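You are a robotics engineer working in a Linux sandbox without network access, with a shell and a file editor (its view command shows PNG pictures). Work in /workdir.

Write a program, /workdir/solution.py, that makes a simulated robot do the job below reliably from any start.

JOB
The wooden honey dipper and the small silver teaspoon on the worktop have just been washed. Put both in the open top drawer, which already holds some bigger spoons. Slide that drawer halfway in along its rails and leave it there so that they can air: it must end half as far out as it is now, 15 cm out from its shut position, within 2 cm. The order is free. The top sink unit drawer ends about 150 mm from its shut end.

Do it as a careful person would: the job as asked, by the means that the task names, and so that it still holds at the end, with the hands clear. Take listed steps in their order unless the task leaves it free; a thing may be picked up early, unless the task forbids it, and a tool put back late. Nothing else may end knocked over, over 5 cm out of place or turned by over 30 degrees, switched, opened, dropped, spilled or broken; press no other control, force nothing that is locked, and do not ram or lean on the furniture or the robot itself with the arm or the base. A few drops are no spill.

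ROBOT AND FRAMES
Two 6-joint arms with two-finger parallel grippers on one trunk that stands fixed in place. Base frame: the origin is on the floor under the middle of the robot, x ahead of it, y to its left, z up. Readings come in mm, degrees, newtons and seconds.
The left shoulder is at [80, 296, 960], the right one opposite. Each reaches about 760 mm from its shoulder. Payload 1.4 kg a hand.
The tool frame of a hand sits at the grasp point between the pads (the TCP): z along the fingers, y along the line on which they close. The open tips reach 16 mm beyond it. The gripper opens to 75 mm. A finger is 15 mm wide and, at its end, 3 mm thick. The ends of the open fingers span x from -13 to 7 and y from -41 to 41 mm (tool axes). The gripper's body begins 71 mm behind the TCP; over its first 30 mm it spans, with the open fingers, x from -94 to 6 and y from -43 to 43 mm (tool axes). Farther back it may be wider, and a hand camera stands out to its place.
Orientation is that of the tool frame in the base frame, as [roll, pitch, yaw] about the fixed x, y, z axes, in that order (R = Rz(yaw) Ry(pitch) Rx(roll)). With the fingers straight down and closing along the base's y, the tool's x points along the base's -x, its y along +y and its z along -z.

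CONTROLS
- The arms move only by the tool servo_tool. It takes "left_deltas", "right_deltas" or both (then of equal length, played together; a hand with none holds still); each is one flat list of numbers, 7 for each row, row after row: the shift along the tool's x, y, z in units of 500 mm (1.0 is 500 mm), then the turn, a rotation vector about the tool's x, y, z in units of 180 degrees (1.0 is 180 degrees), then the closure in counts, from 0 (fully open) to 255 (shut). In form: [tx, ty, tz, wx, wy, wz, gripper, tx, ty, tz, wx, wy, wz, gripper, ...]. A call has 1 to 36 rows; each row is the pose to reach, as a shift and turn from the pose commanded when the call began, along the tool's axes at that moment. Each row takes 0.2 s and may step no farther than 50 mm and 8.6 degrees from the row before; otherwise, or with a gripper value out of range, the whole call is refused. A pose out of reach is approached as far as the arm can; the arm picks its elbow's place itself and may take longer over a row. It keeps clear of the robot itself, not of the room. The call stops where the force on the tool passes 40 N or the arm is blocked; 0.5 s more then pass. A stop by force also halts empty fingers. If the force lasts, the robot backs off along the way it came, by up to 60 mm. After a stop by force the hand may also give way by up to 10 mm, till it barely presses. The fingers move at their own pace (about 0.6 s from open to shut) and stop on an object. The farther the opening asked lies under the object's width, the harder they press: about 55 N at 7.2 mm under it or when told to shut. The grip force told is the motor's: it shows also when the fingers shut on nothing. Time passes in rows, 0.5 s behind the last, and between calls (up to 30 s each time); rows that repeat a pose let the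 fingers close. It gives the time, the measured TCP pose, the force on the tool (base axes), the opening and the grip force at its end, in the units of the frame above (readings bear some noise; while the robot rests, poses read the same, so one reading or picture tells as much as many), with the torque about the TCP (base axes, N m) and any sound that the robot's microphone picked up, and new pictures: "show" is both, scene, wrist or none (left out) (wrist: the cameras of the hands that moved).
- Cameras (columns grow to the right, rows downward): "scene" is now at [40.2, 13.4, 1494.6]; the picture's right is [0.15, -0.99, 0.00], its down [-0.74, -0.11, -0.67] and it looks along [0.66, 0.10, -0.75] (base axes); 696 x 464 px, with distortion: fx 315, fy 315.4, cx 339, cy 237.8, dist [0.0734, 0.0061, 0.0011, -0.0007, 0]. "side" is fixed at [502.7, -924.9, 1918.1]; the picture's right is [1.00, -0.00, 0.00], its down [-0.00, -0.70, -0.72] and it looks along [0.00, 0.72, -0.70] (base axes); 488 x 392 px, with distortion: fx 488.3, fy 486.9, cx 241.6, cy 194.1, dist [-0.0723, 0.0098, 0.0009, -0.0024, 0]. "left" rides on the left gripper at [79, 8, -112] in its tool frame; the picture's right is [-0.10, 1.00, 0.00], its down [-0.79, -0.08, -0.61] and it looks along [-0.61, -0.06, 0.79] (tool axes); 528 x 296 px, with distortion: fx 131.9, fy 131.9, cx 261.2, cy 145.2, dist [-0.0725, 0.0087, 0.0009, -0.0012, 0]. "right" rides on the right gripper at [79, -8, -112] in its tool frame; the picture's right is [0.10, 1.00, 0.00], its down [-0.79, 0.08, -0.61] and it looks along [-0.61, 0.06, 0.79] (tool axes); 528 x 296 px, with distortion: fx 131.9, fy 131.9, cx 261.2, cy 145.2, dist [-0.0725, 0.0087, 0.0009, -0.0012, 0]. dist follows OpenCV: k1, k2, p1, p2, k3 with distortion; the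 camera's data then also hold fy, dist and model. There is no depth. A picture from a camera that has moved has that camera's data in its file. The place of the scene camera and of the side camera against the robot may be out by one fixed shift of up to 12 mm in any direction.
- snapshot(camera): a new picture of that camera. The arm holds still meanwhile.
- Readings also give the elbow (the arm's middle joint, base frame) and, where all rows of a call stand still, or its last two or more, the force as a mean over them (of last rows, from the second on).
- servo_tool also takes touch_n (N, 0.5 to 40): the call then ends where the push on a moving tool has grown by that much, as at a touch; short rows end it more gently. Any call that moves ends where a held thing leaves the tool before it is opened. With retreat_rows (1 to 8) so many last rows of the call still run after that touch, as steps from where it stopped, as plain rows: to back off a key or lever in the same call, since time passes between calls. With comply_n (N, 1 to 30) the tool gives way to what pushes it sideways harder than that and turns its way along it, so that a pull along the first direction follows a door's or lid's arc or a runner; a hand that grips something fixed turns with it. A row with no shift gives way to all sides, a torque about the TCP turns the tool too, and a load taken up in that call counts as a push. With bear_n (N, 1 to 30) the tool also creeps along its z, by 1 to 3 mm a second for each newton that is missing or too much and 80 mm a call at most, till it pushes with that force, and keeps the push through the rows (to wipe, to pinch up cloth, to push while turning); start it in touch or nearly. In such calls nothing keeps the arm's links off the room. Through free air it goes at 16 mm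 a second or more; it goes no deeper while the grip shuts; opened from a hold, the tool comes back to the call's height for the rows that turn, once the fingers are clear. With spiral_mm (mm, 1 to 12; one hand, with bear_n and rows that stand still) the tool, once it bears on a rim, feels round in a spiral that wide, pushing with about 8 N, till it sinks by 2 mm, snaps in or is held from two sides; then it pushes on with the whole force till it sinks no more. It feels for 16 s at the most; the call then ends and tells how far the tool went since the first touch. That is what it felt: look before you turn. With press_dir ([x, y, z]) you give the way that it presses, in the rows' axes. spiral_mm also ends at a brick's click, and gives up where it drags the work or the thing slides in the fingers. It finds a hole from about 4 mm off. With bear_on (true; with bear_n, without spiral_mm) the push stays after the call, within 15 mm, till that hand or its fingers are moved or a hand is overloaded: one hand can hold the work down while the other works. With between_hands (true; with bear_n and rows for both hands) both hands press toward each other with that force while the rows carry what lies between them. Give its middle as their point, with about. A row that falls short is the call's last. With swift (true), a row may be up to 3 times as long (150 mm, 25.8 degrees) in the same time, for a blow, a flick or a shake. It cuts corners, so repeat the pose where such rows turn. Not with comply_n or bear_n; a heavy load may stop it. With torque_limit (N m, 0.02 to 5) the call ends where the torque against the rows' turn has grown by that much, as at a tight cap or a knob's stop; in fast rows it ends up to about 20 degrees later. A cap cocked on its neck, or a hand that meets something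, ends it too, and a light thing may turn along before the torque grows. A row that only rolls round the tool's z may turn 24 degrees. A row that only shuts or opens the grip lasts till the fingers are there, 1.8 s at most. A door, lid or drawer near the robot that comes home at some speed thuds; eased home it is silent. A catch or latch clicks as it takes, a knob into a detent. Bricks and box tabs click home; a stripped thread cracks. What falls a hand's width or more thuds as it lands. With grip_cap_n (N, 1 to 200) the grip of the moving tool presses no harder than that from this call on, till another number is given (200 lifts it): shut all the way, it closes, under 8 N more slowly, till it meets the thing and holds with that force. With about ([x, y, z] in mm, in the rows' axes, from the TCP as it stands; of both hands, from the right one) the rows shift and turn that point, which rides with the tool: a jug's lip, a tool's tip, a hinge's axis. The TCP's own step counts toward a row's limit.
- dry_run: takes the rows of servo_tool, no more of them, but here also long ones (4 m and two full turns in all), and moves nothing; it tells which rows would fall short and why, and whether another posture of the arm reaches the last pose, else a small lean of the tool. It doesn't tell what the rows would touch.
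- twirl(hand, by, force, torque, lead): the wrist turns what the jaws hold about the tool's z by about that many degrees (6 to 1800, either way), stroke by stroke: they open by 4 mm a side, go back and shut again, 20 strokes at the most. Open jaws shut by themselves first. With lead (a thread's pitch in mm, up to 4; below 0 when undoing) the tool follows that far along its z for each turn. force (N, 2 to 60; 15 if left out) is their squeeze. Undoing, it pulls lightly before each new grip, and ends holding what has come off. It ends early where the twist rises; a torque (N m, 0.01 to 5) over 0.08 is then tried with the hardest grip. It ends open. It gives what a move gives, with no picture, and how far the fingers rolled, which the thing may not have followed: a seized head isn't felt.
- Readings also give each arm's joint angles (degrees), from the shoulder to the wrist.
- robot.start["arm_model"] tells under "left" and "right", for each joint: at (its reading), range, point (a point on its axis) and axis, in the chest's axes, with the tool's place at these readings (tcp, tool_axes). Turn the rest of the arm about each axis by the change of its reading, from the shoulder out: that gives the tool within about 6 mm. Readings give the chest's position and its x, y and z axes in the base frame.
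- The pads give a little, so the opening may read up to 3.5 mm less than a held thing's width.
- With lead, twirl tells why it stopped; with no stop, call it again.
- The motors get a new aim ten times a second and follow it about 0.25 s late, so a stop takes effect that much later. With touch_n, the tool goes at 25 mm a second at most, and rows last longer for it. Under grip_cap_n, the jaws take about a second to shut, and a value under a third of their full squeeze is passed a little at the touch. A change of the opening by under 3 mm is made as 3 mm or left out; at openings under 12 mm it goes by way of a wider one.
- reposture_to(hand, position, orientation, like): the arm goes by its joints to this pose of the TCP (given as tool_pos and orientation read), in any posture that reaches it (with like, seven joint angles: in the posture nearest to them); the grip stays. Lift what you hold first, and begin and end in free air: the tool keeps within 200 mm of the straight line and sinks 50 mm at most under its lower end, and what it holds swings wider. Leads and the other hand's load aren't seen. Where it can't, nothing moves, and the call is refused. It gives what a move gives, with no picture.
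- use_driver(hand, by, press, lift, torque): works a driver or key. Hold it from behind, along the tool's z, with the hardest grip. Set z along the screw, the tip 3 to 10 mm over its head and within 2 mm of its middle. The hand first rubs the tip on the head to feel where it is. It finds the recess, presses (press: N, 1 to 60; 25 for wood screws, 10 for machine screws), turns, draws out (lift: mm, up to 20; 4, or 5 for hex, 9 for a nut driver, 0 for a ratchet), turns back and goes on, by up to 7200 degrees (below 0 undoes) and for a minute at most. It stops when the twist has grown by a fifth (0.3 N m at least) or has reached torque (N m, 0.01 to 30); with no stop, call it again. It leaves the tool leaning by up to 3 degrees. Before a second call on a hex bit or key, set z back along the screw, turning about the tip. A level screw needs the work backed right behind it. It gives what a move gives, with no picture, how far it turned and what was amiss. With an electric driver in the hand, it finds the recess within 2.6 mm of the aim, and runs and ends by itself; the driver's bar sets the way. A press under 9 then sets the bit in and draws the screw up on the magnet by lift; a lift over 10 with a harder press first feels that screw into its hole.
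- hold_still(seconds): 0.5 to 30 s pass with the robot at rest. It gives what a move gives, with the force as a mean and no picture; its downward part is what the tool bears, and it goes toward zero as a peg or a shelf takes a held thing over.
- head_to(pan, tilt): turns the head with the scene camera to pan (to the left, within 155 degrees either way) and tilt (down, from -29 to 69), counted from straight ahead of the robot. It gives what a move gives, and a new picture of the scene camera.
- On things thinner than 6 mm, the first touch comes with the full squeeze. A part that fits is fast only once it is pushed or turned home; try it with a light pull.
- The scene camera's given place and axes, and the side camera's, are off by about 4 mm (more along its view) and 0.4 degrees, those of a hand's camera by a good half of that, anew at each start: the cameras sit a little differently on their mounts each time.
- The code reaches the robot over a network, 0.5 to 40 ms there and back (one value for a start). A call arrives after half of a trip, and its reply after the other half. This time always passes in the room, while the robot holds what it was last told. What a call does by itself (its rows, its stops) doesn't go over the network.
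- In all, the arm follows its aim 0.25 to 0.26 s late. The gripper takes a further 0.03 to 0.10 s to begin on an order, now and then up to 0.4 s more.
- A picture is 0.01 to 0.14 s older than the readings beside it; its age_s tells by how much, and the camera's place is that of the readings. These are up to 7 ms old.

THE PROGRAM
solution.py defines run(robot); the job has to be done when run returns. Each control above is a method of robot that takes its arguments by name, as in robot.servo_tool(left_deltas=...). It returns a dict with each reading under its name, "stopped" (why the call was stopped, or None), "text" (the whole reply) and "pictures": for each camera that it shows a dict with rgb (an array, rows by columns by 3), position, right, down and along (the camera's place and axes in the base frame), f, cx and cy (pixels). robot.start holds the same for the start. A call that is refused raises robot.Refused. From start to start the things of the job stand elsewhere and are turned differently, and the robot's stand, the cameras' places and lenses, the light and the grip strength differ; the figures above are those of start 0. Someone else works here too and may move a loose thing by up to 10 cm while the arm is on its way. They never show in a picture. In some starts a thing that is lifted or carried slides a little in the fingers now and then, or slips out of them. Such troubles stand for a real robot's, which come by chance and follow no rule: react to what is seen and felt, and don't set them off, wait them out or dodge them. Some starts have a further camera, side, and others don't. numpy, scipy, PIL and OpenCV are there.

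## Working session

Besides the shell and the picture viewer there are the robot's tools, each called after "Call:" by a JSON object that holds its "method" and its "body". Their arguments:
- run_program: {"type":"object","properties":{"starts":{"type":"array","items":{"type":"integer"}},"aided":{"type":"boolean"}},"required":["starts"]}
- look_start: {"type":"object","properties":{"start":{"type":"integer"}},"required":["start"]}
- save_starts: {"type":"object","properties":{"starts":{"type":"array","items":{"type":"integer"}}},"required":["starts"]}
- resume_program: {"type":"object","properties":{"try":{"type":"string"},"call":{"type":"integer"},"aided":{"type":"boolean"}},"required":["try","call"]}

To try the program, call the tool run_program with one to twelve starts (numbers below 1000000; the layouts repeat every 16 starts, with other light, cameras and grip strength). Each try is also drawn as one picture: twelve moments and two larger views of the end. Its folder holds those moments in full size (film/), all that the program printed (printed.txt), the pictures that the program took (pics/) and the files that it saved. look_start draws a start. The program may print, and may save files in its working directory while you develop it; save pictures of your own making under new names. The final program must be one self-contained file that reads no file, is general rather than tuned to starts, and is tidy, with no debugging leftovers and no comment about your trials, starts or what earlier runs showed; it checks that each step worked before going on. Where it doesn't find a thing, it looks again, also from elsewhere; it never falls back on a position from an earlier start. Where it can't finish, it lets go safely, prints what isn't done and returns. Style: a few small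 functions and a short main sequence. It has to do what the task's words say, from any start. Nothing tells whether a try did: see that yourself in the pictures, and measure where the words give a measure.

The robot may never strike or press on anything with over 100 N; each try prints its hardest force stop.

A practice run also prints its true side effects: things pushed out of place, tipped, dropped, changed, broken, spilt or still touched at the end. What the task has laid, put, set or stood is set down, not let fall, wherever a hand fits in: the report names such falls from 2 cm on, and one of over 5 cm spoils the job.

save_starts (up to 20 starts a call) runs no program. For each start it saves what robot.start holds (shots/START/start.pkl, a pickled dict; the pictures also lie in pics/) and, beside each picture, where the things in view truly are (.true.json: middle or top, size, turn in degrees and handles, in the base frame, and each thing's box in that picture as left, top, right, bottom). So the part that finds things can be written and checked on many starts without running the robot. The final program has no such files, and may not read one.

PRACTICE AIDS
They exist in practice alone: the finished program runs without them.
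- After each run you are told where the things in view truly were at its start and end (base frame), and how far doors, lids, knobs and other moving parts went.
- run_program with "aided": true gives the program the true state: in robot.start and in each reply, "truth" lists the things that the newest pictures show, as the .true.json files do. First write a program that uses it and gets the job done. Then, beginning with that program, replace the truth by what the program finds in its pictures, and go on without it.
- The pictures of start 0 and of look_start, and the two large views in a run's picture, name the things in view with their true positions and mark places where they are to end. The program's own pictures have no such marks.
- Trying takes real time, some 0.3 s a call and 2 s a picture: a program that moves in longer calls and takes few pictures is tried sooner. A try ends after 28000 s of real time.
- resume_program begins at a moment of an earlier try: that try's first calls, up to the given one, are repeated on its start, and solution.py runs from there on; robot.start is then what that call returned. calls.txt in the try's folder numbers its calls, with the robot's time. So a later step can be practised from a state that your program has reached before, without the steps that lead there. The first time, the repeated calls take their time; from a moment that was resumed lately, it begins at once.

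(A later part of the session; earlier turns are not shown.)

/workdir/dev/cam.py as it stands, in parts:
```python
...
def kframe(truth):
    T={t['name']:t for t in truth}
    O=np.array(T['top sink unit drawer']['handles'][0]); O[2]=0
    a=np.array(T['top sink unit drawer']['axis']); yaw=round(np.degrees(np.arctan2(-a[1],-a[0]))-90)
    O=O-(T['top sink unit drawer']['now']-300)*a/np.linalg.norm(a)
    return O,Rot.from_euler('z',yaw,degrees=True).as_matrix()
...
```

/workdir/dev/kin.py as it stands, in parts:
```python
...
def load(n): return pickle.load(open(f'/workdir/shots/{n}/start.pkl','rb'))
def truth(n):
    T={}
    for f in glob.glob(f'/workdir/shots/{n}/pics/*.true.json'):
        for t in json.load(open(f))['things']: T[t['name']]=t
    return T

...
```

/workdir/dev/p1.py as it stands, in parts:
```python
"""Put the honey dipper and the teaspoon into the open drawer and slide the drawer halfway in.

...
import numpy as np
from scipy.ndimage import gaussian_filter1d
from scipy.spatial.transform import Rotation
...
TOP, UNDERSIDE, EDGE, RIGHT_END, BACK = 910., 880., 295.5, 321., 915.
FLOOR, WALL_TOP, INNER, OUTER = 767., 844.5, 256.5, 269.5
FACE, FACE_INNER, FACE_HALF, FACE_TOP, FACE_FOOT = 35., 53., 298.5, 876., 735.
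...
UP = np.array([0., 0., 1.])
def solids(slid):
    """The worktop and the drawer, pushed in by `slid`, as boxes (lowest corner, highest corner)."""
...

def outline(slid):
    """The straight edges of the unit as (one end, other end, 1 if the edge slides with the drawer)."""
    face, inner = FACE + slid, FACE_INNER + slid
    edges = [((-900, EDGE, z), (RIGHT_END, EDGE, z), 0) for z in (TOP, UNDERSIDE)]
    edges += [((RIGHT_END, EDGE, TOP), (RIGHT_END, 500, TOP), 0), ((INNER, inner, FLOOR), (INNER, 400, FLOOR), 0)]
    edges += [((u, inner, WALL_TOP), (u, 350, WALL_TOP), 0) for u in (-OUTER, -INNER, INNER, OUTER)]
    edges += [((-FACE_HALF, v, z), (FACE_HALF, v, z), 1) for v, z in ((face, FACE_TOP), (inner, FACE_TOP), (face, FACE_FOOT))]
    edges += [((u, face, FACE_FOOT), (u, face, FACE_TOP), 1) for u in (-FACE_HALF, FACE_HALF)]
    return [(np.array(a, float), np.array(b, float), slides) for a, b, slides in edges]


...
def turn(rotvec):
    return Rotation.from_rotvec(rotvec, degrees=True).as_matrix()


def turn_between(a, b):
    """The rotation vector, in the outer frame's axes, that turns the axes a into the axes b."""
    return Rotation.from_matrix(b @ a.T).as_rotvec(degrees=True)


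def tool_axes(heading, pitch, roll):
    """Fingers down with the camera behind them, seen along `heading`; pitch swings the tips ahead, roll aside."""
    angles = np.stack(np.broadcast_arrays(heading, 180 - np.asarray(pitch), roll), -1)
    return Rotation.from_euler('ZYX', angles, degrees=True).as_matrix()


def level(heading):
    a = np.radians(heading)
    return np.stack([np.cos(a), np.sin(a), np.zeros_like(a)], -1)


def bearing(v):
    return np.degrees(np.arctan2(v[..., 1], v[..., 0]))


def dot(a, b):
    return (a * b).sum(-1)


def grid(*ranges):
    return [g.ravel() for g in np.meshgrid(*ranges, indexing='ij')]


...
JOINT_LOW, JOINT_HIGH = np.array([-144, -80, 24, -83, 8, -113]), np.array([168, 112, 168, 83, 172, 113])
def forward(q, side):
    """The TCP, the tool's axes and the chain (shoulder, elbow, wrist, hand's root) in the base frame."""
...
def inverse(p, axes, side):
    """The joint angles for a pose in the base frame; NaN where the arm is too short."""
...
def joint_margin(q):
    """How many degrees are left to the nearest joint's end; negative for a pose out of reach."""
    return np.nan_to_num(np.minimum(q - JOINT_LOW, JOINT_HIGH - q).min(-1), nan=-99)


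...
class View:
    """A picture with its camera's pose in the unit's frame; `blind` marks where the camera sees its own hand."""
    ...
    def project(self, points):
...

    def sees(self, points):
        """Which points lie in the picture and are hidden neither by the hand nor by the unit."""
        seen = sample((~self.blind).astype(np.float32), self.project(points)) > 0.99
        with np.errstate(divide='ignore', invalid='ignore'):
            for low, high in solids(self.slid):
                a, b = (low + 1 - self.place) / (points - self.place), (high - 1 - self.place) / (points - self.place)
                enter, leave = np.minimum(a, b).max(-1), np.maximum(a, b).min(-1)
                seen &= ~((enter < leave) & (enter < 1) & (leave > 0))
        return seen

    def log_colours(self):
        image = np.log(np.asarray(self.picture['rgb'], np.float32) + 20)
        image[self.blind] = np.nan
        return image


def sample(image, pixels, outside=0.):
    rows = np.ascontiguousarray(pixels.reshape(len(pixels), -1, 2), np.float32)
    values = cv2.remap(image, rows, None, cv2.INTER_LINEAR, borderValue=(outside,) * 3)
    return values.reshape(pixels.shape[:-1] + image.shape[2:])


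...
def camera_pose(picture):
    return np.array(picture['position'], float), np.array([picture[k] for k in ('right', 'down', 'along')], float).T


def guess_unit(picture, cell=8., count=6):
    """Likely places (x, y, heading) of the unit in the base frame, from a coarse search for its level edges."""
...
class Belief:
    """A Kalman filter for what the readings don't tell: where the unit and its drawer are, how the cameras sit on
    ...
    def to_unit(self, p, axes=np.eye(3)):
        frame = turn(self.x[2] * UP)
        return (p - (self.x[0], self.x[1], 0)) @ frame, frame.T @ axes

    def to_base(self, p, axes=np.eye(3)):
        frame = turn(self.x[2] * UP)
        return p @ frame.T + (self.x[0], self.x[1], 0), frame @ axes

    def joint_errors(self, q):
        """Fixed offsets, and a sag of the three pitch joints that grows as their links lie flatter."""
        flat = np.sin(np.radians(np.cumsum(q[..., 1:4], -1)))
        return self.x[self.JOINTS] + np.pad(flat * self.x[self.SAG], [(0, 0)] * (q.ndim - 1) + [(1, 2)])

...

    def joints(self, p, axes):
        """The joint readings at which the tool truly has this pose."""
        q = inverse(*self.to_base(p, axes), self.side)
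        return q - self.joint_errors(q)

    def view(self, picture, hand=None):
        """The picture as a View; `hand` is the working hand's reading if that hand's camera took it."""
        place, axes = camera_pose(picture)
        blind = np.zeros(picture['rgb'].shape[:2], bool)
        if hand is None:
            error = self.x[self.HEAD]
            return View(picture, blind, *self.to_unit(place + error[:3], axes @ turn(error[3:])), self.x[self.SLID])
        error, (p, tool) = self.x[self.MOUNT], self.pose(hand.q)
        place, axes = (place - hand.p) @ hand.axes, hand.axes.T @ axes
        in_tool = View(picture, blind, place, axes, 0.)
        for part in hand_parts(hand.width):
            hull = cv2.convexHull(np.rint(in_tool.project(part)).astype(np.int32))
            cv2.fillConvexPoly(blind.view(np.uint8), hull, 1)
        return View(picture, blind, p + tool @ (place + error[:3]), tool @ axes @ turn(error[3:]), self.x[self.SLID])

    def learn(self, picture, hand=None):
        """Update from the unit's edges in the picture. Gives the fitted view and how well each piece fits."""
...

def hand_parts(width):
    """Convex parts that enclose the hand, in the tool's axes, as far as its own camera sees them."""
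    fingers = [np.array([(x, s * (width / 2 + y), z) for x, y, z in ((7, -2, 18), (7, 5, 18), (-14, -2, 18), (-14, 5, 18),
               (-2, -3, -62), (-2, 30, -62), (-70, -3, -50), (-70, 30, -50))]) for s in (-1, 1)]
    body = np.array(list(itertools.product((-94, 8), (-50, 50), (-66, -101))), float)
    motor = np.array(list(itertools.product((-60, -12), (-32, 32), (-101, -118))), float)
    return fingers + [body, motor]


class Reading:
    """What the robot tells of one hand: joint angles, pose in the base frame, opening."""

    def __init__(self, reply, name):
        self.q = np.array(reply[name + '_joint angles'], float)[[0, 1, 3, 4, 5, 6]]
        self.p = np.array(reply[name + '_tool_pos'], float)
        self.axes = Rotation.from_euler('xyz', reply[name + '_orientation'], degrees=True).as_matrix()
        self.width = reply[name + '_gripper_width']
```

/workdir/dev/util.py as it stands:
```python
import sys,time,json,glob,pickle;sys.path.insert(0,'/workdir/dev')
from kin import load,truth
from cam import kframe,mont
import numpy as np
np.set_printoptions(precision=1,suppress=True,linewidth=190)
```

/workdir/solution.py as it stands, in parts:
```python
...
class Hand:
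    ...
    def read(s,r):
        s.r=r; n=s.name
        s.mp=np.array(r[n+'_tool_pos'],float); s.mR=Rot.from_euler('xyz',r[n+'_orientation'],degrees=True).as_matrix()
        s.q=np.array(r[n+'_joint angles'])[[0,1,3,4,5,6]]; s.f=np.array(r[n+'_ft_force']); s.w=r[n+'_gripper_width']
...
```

View /workdir/view/z.png

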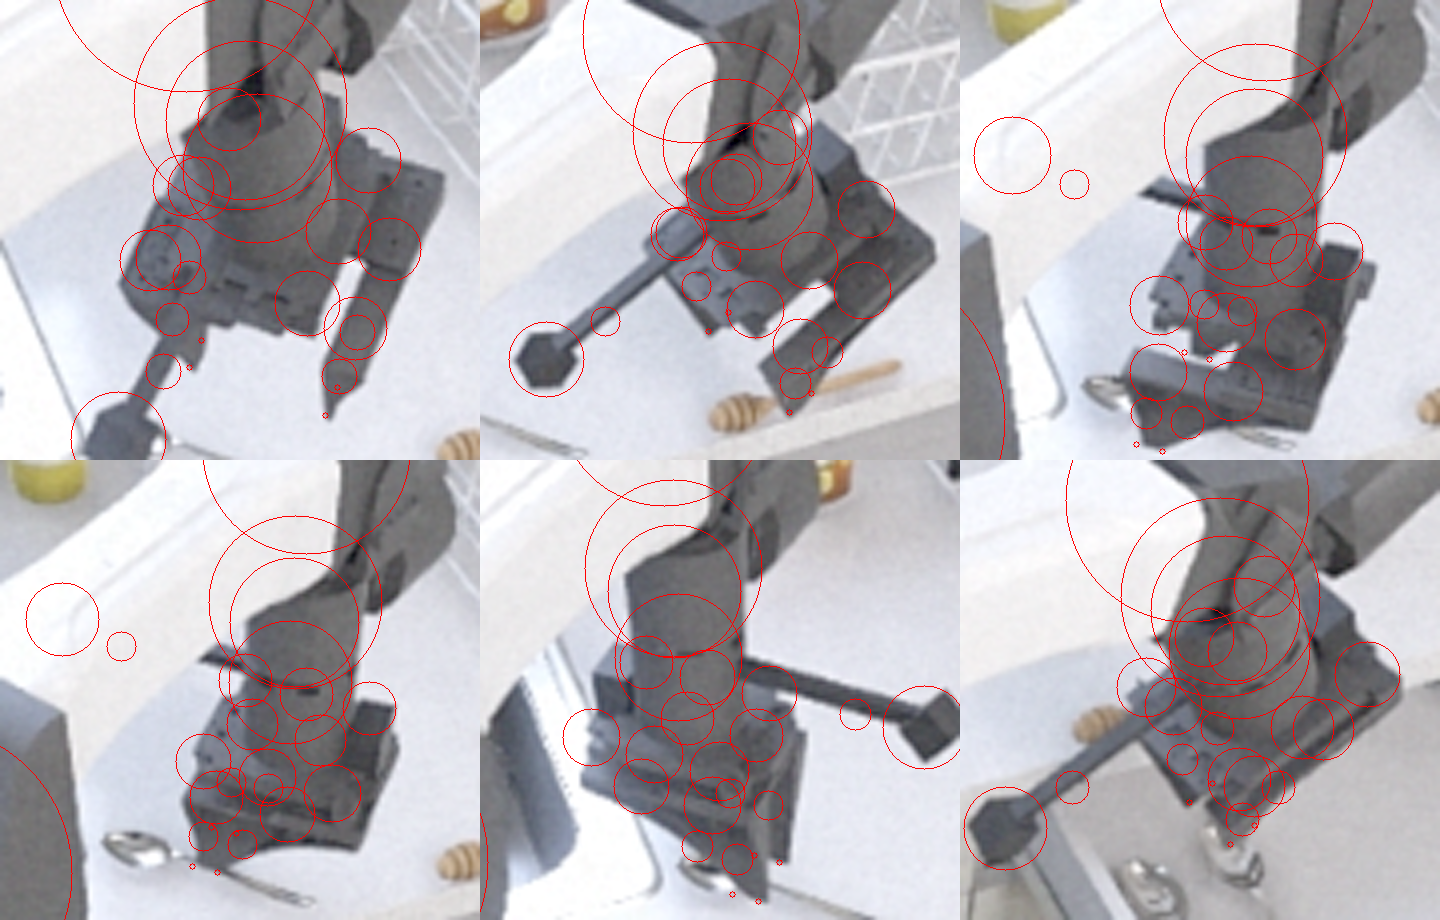

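```bash
cd /workdir; python3 - <<'E'
s=open('dev/p1.py').read()
s=s.replace("from scipy.ndimage import gaussian_filter1d","from scipy.ndimage import distance_transform_edt, gaussian_filter1d")
s=s.replace('''    """Fingers down with the camera behind them, seen along `heading`; pitch swings the tips ahead, roll aside."""
    angles = np.stack(np.broadcast_arrays(heading, 180 - np.asarray(pitch), roll), -1)
    return Rotation.from_euler('ZYX', angles, degrees=True).as_matrix()''','''    """Fingers down with the camera behind them, seen along `heading`; pitch swings the tips ahead, roll aside."""
    angles = np.stack(np.broadcast_arrays(heading, roll, 180 - np.asarray(pitch)), -1)
    return Rotation.from_euler('ZXY', angles, degrees=True).as_matrix()''')
old=s[s.index("        seen = sample((~self.blind)"):s.index("    def log_colours")]
s=s.replace(old,'''        return self.shows(points) & in_sight(self.place, points, self.slid)

''')
s=s.replace('''    def sees(self, points):''','''    def shows(self, points):
        return sample((~self.blind).astype(np.float32), self.project(points)) > 0.99

    def sees(self, points):''')
s=s.replace('''def outline(slid):''','''def in_sight(eye, points, slid):
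    """Which points are not hidden from the eye by the unit."""
    free = True
    with np.errstate(divide='ignore', invalid='ignore'):
        for low, high in solids(slid):
            a, b = (low + 1 - eye) / (points - eye), (high - 1 - eye) / (points - eye)
            enter, leave = np.minimum(a, b).max(-1), np.maximum(a, b).min(-1)
            free = free & ~((enter < leave) & (enter < 1) & (leave > 0))
    return free


def outline(slid):''')
s=s.replace('''        place, axes = (place - hand.p) @ hand.axes, hand.axes.T @ axes
        in_tool = View(picture, blind, place, axes, 0.)
        for part in hand_parts(hand.width):
            hull = cv2.convexHull(np.rint(in_tool.project(part)).astype(np.int32))
            cv2.fillConvexPoly(blind.view(np.uint8), hull, 1)
        return View(picture, blind, p + tool @ (place + error[:3]), tool @ axes @ turn(error[3:]), self.x[self.SLID])''','''        own = hand_view(picture, hand)
        return View(picture, own.blind, p + tool @ (own.place + error[:3]), tool @ own.axes @ turn(error[3:]), self.x[self.SLID])''')
old=s[s.index("def hand_parts"):s.index("class Reading")]
s=s.replace(old,'''def hand_view(picture, hand):
    """A hand camera's picture as a View in the tool's own frame, blind where it shows the hand."""
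    place, axes = camera_pose(picture)
    view = View(picture, np.zeros(picture['rgb'].shape[:2], bool), (place - hand.p) @ hand.axes, hand.axes.T @ axes, 0.)
    finger = np.array([(7, -2, 18), (7, 6, 18), (-14, -2, 18), (-14, 6, 18), (0, -3, -64), (0, 33, -64), (-70, -3, -50), (-70, 33, -50)])
    parts = [(finger + (0, hand.width / 2, 0)) * (1, s, 1) for s in (-1, 1)]
    parts += [np.array(list(itertools.product(*spans)), float)
              for spans in (((-94, 8), (-50, 50), (-64, -101)), ((-60, -12), (-32, 32), (-101, -118)))]
    for part in parts:
        cv2.fillConvexPoly(view.blind.view(np.uint8), cv2.convexHull(np.rint(view.project(part)).astype(np.int32)), 1)
    return view


''')
s=s.replace('''    def joints(self, p, axes):''','''    def chain(self, q):
        return self.to_unit(forward(q + self.joint_errors(q), self.side)[2])[0]

    def joints(self, p, axes):''')
open('dev/p1.py','w').write(s)
E
cat > dev/p2.py <<'E'


# ---------------------------------------------------------------- the two things, and finding them

class Kind:
    """A slim thing with a head. `profile` lists (place along it, half width, height of its middle line) as it lies;
    `grips` lists (place along it, cost); `wooden` things are told by their colour, others by their glints."""

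    def __init__(self, name, wooden, neck, profile, grips):
        self.name, self.wooden, self.neck, self.profile, self.grips = name, wooden, neck, np.array(profile, float), grips

    def half_width(self, s):
        return np.interp(s, *self.profile.T[[0, 1]])

    def height(self, s):
        return np.interp(s, *self.profile.T[[0, 2]])


DIPPER = Kind('honey dipper', True, 30, [(-70, 4, 4), (28, 4, 10.5), (40, 10, 11.3), (52, 12, 12), (63, 9, 12.7), (70, 4, 13)],
              [(10, 0), (-5, 1), (-25, 6), (-45, 14), (52, 14)])
TEASPOON = Kind('teaspoon', False, 25, [(-70, 4, 2), (-52, 4, 2), (-20, 3, 7), (15, 2, 12.5), (24, 4, 12), (33, 12, 10),
                                        (46, 14.5, 9), (60, 11, 10), (70, 3, 12)],
                [(-5, 0), (-20, 3), (-40, 14), (46, 30)])


class Thing:
    """A kind of thing lying with its middle over `spot` (on the surface that bears it), its head towards `heading`."""

    def __init__(self, kind, spot, heading):
        self.kind, self.spot, self.heading = kind, np.array(spot, float), heading

    def at(self, s):
        return self.spot + np.multiply.outer(s, level(self.heading)) + np.multiply.outer(self.kind.height(s), UP)

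    def balls(self):
        """Spheres (x, y, z, radius) along the thing."""
        s = np.array([-66., -50, -35, -20, -5, 10, 25, 40, 52, 62])
        return np.column_stack([self.at(s), np.minimum(self.kind.half_width(s), self.kind.height(s))])


class Patch:
    """A view's part of a level surface seen from straight above, as its departure from the bare surface."""
    CELL, LIFT = 2., 7.

    def __init__(self, view, area):
        (u0, v0, self.z), (u1, v1) = area
        self.eye, self.corner = view.place, np.array([u0, v0])
        u, v = np.meshgrid(np.arange(u0, u1, self.CELL), np.arange(v0, v1, self.CELL))
        points = np.dstack([u, v, np.full_like(u, self.z + self.LIFT)])
        self.seen = view.sees(points) & view.sees(points - self.LIFT * UP) & (view.place[2] - self.z > 0.2 * np.hypot(u - view.place[0], v - view.place[1]))
        flat = sample(np.nan_to_num(cv2.GaussianBlur(np.log(np.asarray(view.picture['rgb'], np.float32) + 20), (0, 0), 0.5)), view.project(points))
        flat = flat[tuple(distance_transform_edt(~self.seen, return_distances=False, return_indices=True))]
        coded = np.stack([(flat.mean(2) - 3) * 95, (flat[..., 0] - flat[..., 2]) * 160 + 100, flat[..., 0] * 0], -1)
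        bare = cv2.medianBlur(np.clip(coded + 0.5, 0, 255).astype(np.uint8), 35)
        light, warmth = (coded - bare)[..., 0] / 95, (coded - bare)[..., 1] / 160
        noise = 1.5 * np.median(np.abs(light[self.seen])) if self.seen.any() else 0
        self.wood = squash(np.maximum(cv2.GaussianBlur(warmth, (0, 0), 0.6), 0), 0.15)
        self.marked = squash(light, 0.035 + 2.5 * noise)

    def cells(self, points):
        """Where points that stand off the surface show in the patch."""
        scale = (self.eye[2] - self.z - self.LIFT) / (self.eye[2] - points[..., 2:])
        return (self.eye[:2] + (points[..., :2] - self.eye[:2]) * scale - self.corner) / self.CELL


def squash(x, half):
    return (x ** 2 / (x ** 2 + half ** 2)).astype(np.float32)


def stencil(kind):
    """Points (along, across, height) of the head, the ring round it, the handle and the ground beside and behind it."""
    def rows(s, across):
        return np.concatenate([np.column_stack([s, a(kind.half_width(s)), kind.height(s)]) for a in across])
    head, handle = np.linspace(kind.neck + 5, 66, 7), np.linspace(-67, kind.neck - 8, 16)
    tip = [(s, t, 10) for s, t in ((78, 0), (77, 8), (77, -8), (kind.neck - 4, 11), (kind.neck - 4, -11))]
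    return [rows(head, [lambda w, k=k: k * w for k in (-.8, -.4, 0, .4, .8)]),
            np.concatenate([rows(head, [lambda w, k=k: k * (w + 8) for k in (-1, 1)]), tip]),
            rows(handle, [lambda w, k=k: k * w for k in (-.5, 0, .5)]),
            np.concatenate([rows(handle, [lambda w, k=k: k * (w + 8) for k in (-1, 1)]), [(s, t, 2) for s in (-78, -86) for t in (-3, 0, 3)]])]


def likeness(patch, kind, poses):
    """How clearly the head and the handle stand out at each pose (u, v, heading)."""
    signal = np.dstack([(patch.wood if kind.wooden else patch.marked * (1 - patch.wood)) * patch.seen, patch.seen]).astype(np.float32)
    along = level(poses[:, 2])[:, None]
    origin = np.column_stack([poses[:, :2], np.full(len(poses), patch.z)])[:, None]
    means = []
    for part, unseen in zip(stencil(kind), (0.25, 0.3, 0.15, 0.2)):
        points = origin + part[:, :1] * along + part[:, 1:2] * np.cross(UP, along) + part[:, 2:] * UP
        value, seen = sample(signal, patch.cells(points)).mean(1).T
        means.append(value + unseen * (1 - seen))
    return means[0] - means[1], means[2] - means[3]


def detect(patch, kind, near=None):
    """The best match for the kind in the patch (within 45 mm of the thing `near`, if given) and its score."""
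    signal = (patch.wood if kind.wooden else patch.marked * (1 - patch.wood)) * patch.seen
    blobs = cv2.GaussianBlur(signal, (0, 0), 3.5) - cv2.GaussianBlur(signal, (0, 0), 10)
    rows, columns = np.nonzero((blobs == cv2.dilate(blobs, np.ones((9, 9)))) & (blobs > 0.03))
    heads = (patch.corner + patch.CELL * np.column_stack([columns, rows]))[np.argsort(-blobs[rows, columns])]
    if near is not None:
        heads = heads[np.hypot(*(heads - near.at(48.)[:2]).T) < 45]
    best, best_score = None, 0.
    for head in heads[:30]:
        pose = np.r_[head, 0.]
        for shifts, turns in (((-5, 0, 5), np.arange(0, 360, 4)), (np.arange(-6, 7, 2), np.arange(-6, 7, 2)), (np.arange(-1.5, 2, .75), np.arange(-2, 2.1, .5))):
            tries = pose + np.column_stack(grid(shifts, shifts, turns))
            poses = tries - 48 * level(tries[:, 2])
            parts = likeness(patch, kind, poses)
            score = np.minimum(*parts) + 0.5 * np.maximum(*parts)
            i = score.argmax()
            pose = tries[i]
        if score[i] > best_score:
            best, best_score = Thing(kind, (*poses[i, :2], patch.z), poses[i, 2]), score[i]
    return best, best_score


WORKTOP = (-560., EDGE + 1, TOP), (RIGHT_END - 2, 760.)
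DRAWER = (-INNER + 2, FACE_INNER + 2, FLOOR), (INNER - 2, 420.)


# ---------------------------------------------------------------- keeping clear

SINK = (-1100, 372, 800), (-463, BACK, TOP + 5)
CROWDED = np.array([[(-200, 447, TOP), (400, BACK, 1040)], [(90, 300, TOP), (400, 447, 1010)],
                    [(-1500, 715, TOP), (400, BACK, 1400)], [(-860, 590, 1060), (-620, 715, 1300)]], float)
TIPS, FINGERS = slice(0, 4), slice(0, 8)


def furniture(slid):
    cabinets, handle = [(-1500, 335, 0), (RIGHT_END, BACK, UNDERSIDE)], [(-102, slid - 7, 798), (102, slid + FACE, 812)]
    runner = [(-OUTER - 14, slid + FACE_INNER, 750), (-OUTER, BACK, 800)]
    boxes = np.concatenate([solids(slid), [SINK, handle, runner, cabinets, cabinets]])
    boxes[-1, 1, 0], boxes[-2, 1, 2] = -OUTER, FLOOR
    return boxes


def hand_balls(width, side):
    """Spheres (x, y, z, radius) that cover the hand, in the tool's axes: tips, fingers, body, motor and camera."""
    finger = [(5, 1.5, 14, 2), (-11, 1.5, 14, 2), (-4, 7, -15, 8), (-14, 12, -38, 13), (-15, 15, -60, 15), (-48, 15, -62, 15), (-80, 15, -64, 15)]
    balls = [(x, s * (width / 2 + y), z, r) for x, y, z, r in finger for s in (-1, 1)]
    balls += [(x, y, -86, 15) for x in (-79, -44, -9) for y in (-34, 34)]
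    return np.array(balls + [(-44, 0, -120, 32), (-44, 0, -155, 32), (84, 8 * side, -119, 19), (45, 4 * side, -122, 9)], float)


def placed(balls, p, axes):
    """The centres of spheres given in the tool's axes, for a batch of tool poses."""
    return p[..., None, :] + balls[:, :3] @ np.swapaxes(axes, -1, -2)


def box_gaps(centres, radii, boxes):
    gaps = np.inf
    for low, high in boxes:
        beyond = np.maximum(low - centres, centres - high)
        gaps = np.minimum(gaps, np.linalg.norm(np.maximum(beyond, 0), axis=-1) + np.minimum(beyond.max(-1), 0))
    return np.nan_to_num(gaps - radii, nan=-99)


def ball_gaps(centres, radii, balls):
    if not len(balls):
        return np.full(centres.shape[:-1], 999.)
    return (np.linalg.norm(centres[..., None, :] - balls[:, :3], axis=-1) - balls[:, 3]).min(-1) - radii


def robot_balls(belief, q, balls):
    """Centres and radii of the spheres of the hand (with what it holds), the wrist and the forearm at the joints q."""
    _, elbow, wrist, root = np.moveaxis(belief.chain(q), -2, 0)
    links = np.stack([root, wrist, (wrist + elbow) / 2, elbow], -2)
    return np.concatenate([placed(balls, *belief.pose(q)), links], -2), np.r_[balls[:, 3], 42, 45, 48, 55]


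def free_gaps(belief, q, balls):
    """The least gaps, at the joints q, to the furniture and to where the rack, mug, bottles and tap may stand."""
    centres, radii = robot_balls(belief, q, balls)
    return box_gaps(centres, radii, furniture(belief.x[Belief.SLID])).min(-1), box_gaps(centres, radii, CROWDED).min(-1)


def plan_route(belief, start, goal, balls, load=None):
    """Joint waypoints to the goal that keep clear of the room, and keep a load (a point in the tool's axes) low over
    the worktop or the drawer, where it comes to no harm if it slips."""
    rng, spread = np.random.default_rng(0), np.array([10., 12, 16, 16, 16, 16])
    best = np.linspace(start, goal, 4)[1:3]
    ends = min(free_gaps(belief, np.array([start, goal]), balls)[0].min(), 25)
    for scale in (1, 1, .5, .5, .25):
        vias = np.clip(best + scale * spread * rng.normal(size=(120, 2, 6)) * rng.random((120, 1, 1)), JOINT_LOW, JOINT_HIGH)
        vias[0] = best
        knots = np.concatenate([np.broadcast_to(start, (120, 1, 6)), vias, np.broadcast_to(goal, (120, 1, 6))], 1)
        q = np.linspace(knots[:, :-1], knots[:, 1:], 7, axis=2).reshape(120, -1, 6)
        gap, crowd = free_gaps(belief, q, balls)
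        cost = (np.diff(knots, axis=1) ** 2 @ (1, 1, 1, .5, .5, .25)).sum(1) ** 0.5
        cost += (np.maximum(35 - gap, 0) ** 2).mean(1) / 5 + (np.maximum(20 - crowd, 0) ** 2).mean(1) / 10 + 20 * np.maximum(ends - gap.min(1), 0)
        if load is not None:
            u, v, z = np.moveaxis(placed(load[None], *belief.pose(q))[..., 0, :], -1, 0)
            over_worktop = np.hypot(np.maximum(EDGE + 35 - v, 0), np.maximum(-430 - u, 0))
            over_drawer = np.hypot(np.maximum(np.abs(u) - INNER + 55, 0), np.maximum(FACE_INNER + 50 - v, 0))
            cost += 2 * np.minimum(over_worktop, over_drawer).mean(1) + 0.5 * np.maximum(z - TOP - 55, 0).mean(1)
        i = cost.argmin()
        best = vias[i]
        if load is None and i == 0 and gap[0].min() >= ends and crowd[0].min() > 10:
            break
    if gap[i].min() < min(ends - 3, 12):
        raise Trouble('there is no clear way for the arm')
    return [*best, goal]


def plan_look(belief, camera, targets, start, avoid=()):
    """Joints at which the hand's camera (a hand_view) sees the targets well, unlike the joints in `avoid`."""
    rng, count = np.random.default_rng(len(avoid)), 20000
    p = targets.mean(0) * (1, 1, 0) + rng.uniform((-260, -260, TOP + 50), (260, 260, TOP + 190), (count, 3))
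    axes = tool_axes(rng.uniform(-180, 180, count), rng.uniform(-35, 40, count), rng.uniform(-35, 35, count))
    q = belief.joints(p, axes)
    fits = (joint_margin(q) > 2) & (q[:, 1] > -20)
    q, p, axes = q[fits], p[fits], axes[fits]
    gap, crowd = free_gaps(belief, q, hand_balls(75, belief.side))
    fits = (gap > 45) & (crowd > 25) & (np.abs(q[:, 0]) < 100)
    if not fits.any():
        raise Trouble('the hand finds no place to look from')
    q, p, axes = q[fits], p[fits], axes[fits]
    eye = (p + axes @ camera.place)[:, None]
    local = (targets - p[:, None]) @ axes
    seen = camera.shows(local) & in_sight(eye, targets, belief.x[Belief.SLID])
    central = dot(local - camera.place, camera.axes[:, 2]) / np.linalg.norm(targets - eye, axis=-1)
    sharpness = (eye - targets)[..., 2] * 220 ** 2 / np.linalg.norm(targets - eye, axis=-1) ** 3
    score = (seen * np.minimum(central / 0.7, 1) * np.clip(sharpness, 0, 1) ** 0.35).mean(1) - 0.0003 * np.abs(q - start).sum(1)
    for other in avoid:
        score -= 0.3 * np.exp(-((q - other) ** 2 @ (1, .5, .5, .5, 1, .5)) / 45 ** 2)
    return q[score.argmax()]


def plan_park(belief, eye, start):
    """Joints of the folded arm at which it hides least of the worktop and the drawer from the head's camera."""
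    swing, lean = grid(np.arange(-140., 61, 10), (-10., 10, 30))
    q = np.column_stack([swing, lean, 100 - 1.2 * lean - 15, np.full((len(lean), 3), (80, 90, 0))])
    balls = hand_balls(75, belief.side)
    centres, radii = robot_balls(belief, q, balls)
    centres, radii = np.concatenate([centres, belief.chain(q)[:, :2].mean(1, keepdims=True)], 1), np.r_[radii, 50]
    u, v = grid(np.linspace(-480, 200, 12), np.linspace(40, 600, 10))
    rays = np.column_stack([u, v, np.where(v > EDGE, TOP, FLOOR)])[(v > EDGE) | (u > -INNER)] - eye
    rays /= np.linalg.norm(rays, axis=1, keepdims=True)
    hidden = (np.linalg.norm(np.cross((centres - eye)[:, :, None], rays), axis=-1) < radii[:, None] + 25).any(1).mean(1)
    gap, crowd = free_gaps(belief, q, balls)
    return q[np.argmin(1000 * hidden + 0.1 * np.abs(q - start).sum(1) + 1000 * (np.minimum(gap, crowd) < 40))]


class Trouble(Exception):
    """A step can't be done."""


# ---------------------------------------------------------------- moving an arm

class Arm:
    """One arm, moved by the joint readings that it is to reach."""

    def __init__(self, robot, name):
        self.robot, self.name, self.side = robot, name, 1 if name == 'left' else -1
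        self.now = Reading(robot.start, name)
        self.aim, self.closure = (self.now.p, self.now.axes), 0.

    def play(self, poses, **options):
        """Run through poses in the base frame in one call. Gives why it was stopped, or None."""
        p0, axes0 = self.aim
        rows = [(*((p - p0) @ axes0 / 500), *(axes0.T @ turn_between(axes0, axes) / 180), self.closure) for p, axes in poses]
        self.reply = self.robot.servo_tool(**{self.name + '_deltas': np.ravel(rows).tolist()}, **options)
        self.now = Reading(self.reply, self.name)
        self.aim = (self.now.p, self.now.axes) if self.reply['stopped'] else poses[-1]
        return self.reply['stopped']

    def aimed(self):
        q = inverse(*self.aim, self.side)
        return self.now.q if np.isnan(q).any() else q

    def follow(self, waypoints, step=40., **options):
        """Go through joint waypoints in rows of at most `step` mm. Gives why it was stopped, or None."""
        knots = np.array([self.aimed(), *waypoints])
        p, axes, _ = forward(np.concatenate([np.linspace(a, b, 60) for a, b in zip(knots, knots[1:])]), self.side)
        turned = Rotation.from_matrix(axes[1:] @ np.swapaxes(axes[:-1], 1, 2)).magnitude()
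        way = np.r_[0, np.cumsum(np.maximum(np.linalg.norm(np.diff(p, axis=0), axis=1) / step, np.degrees(turned) / min(7, step / 4)))]
        marks = np.linspace(0, way[-1], int(way[-1]) + 2)[1:]
        q = np.concatenate([np.linspace(a, b, 60) for a, b in zip(knots, knots[1:])])
        rows = list(zip(*forward(np.column_stack([np.interp(marks, way, joint) for joint in q.T]), self.side)[:2]))
        rows.append(rows[-1])
        for first in range(0, len(rows), 36):
            stopped = self.play(rows[first:first + 36], **options)
            if stopped:
                return stopped
        return None

    def open_to(self, width):
        """Set the opening for the following moves."""
        self.closure = float(np.clip(255 * (1 - width / 75), 0, 255))

    def work_fingers(self, width, **options):
        self.open_to(width)
        return self.play([self.aim] * 4, **options)
E
cat > dev/dbg.py <<'E'


# ---------------------------------------------------------------- development only
import pickle, builtins, traceback, time
LOG = []
NOTES = []
def note(*a):
    NOTES.append(' '.join(str(x) for x in a))
class Spy:
    def __init__(s, robot):
        s._r = robot; s.start = robot.start; s.Refused = robot.Refused; LOG.append(('start', {}, robot.start))
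    def __getattr__(s, k):
        f = getattr(s._r, k)
        def g(**kw):
            r = f(**kw); LOG.append((k, kw, r))
            if r.get('stopped'): note('  STOP call', len(LOG) - 1, r['stopped'])
            return r
        return g
_run = run
def run(robot):
    np.set_printoptions(precision=1, suppress=True, linewidth=200)
    try:
        _run(Spy(robot))
    except Exception:
        note(traceback.format_exc()); print(traceback.format_exc()[-500:])
    finally:
        pickle.dump(LOG, open('log.pkl', 'wb')); open('notes.txt', 'w').write('\n'.join(NOTES) + '\n')
E
cat > dev/x3.py <<'E'


def run(robot):
    arm, other = Arm(robot, 'left'), Arm(robot, 'right')
    for a in (arm, other):
        a.follow([inverse(np.r_[a.now.p[:2], 1015.], a.now.axes, a.side)])
    other.follow([np.array([-60, -10, 100, 80, 90, 0.])])
    pic = robot.start['pictures']['scene']
    bs = [Belief(g) for g in guess_unit(pic)]
    b = max(bs, key=lambda b: b.learn(pic)[1].sum())
    v = b.to_base(np.array([-130., 280, 880]))[0] - (0, 0, 1500)
    eye = b.view(pic).place
    def go(q):
        arm.follow(plan_route(b, arm.now.q, q, hand_balls(75, 1)))
    q = plan_park(b, eye, arm.now.q); note('park', q); go(q)
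    r = robot.head_to(pan=float(bearing(v)), tilt=float(np.degrees(np.arctan2(-v[2], np.hypot(*v[:2])))))
    b.learn(r['pictures']['scene'])
    cam = hand_view(robot.start['pictures']['left'], Reading(robot.start, 'left'))
    u, v = grid(np.linspace(-250, 100, 5), np.linspace(60, 290, 4)); drawer = np.column_stack([u, v, np.full(len(u), FLOOR + 40)])
    u, v = grid(np.linspace(-460, -100, 5), np.linspace(300, 560, 4)); top = np.column_stack([u, v, np.full(len(u), TOP + 2)])
    done = []
    for T in (drawer, drawer, np.r_[drawer, top], top, top):
        q = plan_look(b, cam, T, arm.now.q, done); done.append(q); go(q)
        r = robot.snapshot(camera='left'); view, m = b.learn(r['pictures']['left'], arm.now)
        LOG[-1][2].update({k: v for k, v in arm.reply.items() if k.startswith('left')})
        note('look', q, round(m.mean(), 2), len(m), b.x[10:16])
E
cat dev/p1.py dev/p2.py dev/x3.py dev/dbg.py > solution.py
cat > /tmp/a.py <<'E'
import sys;sys.path.insert(0,'/workdir/dev');sys.path.insert(0,'/workdir')
from util import *
from solution import *
for n in (0,3,8,11):
    s=load(n); O,K=kframe(list(truth(n).values())); b=Belief(np.r_[O[:2],bearing(K[:,0])]); h=Reading(s,'left')
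    q0=inverse(np.r_[h.p[:2],1015.],h.axes,1); print(q0)
    t=time.time(); q=plan_park(b,b.view(s['pictures']['scene']).place,q0); print('park',q,b.pose(q)[0],time.time()-t)
    t=time.time(); print(np.array(plan_route(b,q0,q,hand_balls(75,1))).ravel(),time.time()-t)
    cam=hand_view(s['pictures']['left'],h)
    u, v = grid(np.linspace(-250, 100, 5), np.linspace(60, 290, 4)); drawer = np.column_stack([u, v, np.full(len(u), FLOOR + 40)])
    u, v = grid(np.linspace(-460, -100, 5), np.linspace(300, 560, 4)); top = np.column_stack([u, v, np.full(len(u), TOP + 2)])
    done = []
    for T in (drawer, drawer, np.r_[drawer, top], top, top):
        t=time.time(); q1=plan_look(b,cam,T,q,done); done.append(q1); plan_route(b,q,q1,hand_balls(75,1)); q=q1; print('  ',q,b.pose(q)[0],round(time.time()-t,1))
E
python3 /tmp/a.py
```

```text
[11.   3.8 92.6 82.8 89.6 11. ]
park [-20. -10.  97.  80.  90.   0.] [-652.2  280.6 1048.7] 0.015804290771484375
[  0.7  -0.8  94.   81.9  89.8   7.3  -9.7  -5.4  95.5  80.9  89.9   3.7 -20.  -10.   97.   80.   90.    0. ] 0.07993221282958984
   [  37.9   21.2   90.5   36.    84.7 -101.9] [-252.4  164.7  970.1] 0.1
   [ 29.7  29.9  72.3  52.8  82.5 102.9] [-238.2  147.5  988.7] 0.1
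   [18.1 18.2 75.  50.  94.5  7.8] [-341.6  289.2 1038.6] 0.2
   [  24.5   37.8   60.9   63.   117.9 -109.7] [-310.2  360.8 1003.5] 0.2
   [-12.1  29.2  50.6  77.3  60.4 -59.4] [-462.1  427.2 1065.5] 0.2
[10.9  3.7 92.7 83.  89.6 11.1]
park [-30. -10.  97.  80.  90.   0.] [-589.7  293.4 1048.7] 0.011682271957397461
[ -2.7  -0.8  94.1  82.   89.7   7.4 -16.4  -5.4  95.6  81.   89.9   3.7 -30.  -10.   97.   80.   90.    0. ] 0.07803463935852051
   [ 35.2  37.4  54.5  58.7  82.  -87.6] [-114.   187.  1007.4] 0.2
   [15.7 35.5 63.2 59.8 69.2 80.1] [-167.1  230.6  995.3] 0.2
   [ 38.   36.1  61.5  69.2 122.9  48.9] [-208.1  191.4  968.1] 0.2
   [-31.3  34.9  70.   71.   47.4  50.2] [-418.7  437.9  996.3] 0.5
   [-23.   17.5  85.4  69.8  52.9 -80. ] [-447.6  396.   983.6] 0.5
[-0.2 25.9 64.6 89.5 89.6 -0.2]
park [-140.   30.   49.   80.   90.    0.] [-745.4  393.9 1054.2] 0.010685443878173828
[ -49.7   22.1   55.5   83.    89.8   -1.   -94.2   26.7   52.4   79.5   91.4    3.1 -140.    30.    49.    80.    90.     0. ] 0.37377119064331055
   [  4.4  31.5  67.5  76.  106.5 -62.5] [ -5.3 173.2 982.9] 0.5
   [-22.9   9.2 100.1  68.7  82.1  77.2] [-106.5  181.   963.2] 0.2
   [-30.2  -6.7 102.5  77.3 111.   17.4] [-247.8  274.5 1019.9] 0.3
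   [ -20.4   -9.7  109.2   75.4  122.  -106.3] [-221.7  325.6 1048.4] 0.2
   [ -85.3  -15.8  113.9   60.2   71.9 -103.8] [-383.3  417.8 1014.8] 0.2
[-58.9   2.   94.6  83.2  90.5 -58.7]
park [-140.   30.   49.   80.   90.    0.] [-745.4  393.9 1054.2] 0.010381221771240234
[ -86.    11.3   79.4   82.1   90.3  -39.2 -113.    20.7   64.2   81.1   90.2  -19.6 -140.    30.    49.    80.    90.     0. ] 0.0764150619506836
   [  4.4  31.5  67.5  76.  106.5 -62.5] [ -5.3 173.2 982.9] 0.6
   [-22.9   9.2 100.1  68.7  82.1  77.2] [-106.5  181.   963.2] 0.2
   [-35.6  -4.5 104.4  72.9 109.4   8.3] [-255.2  298.  1003.5] 0.3
   [ -20.4   -9.7  109.2   75.4  122.  -106.3] [-221.7  325.6 1048.4] 0.2
   [ -92.   -14.3  111.2   80.6   67.4 -104. ] [-402.3  347.3 1002.6] 0.2
```

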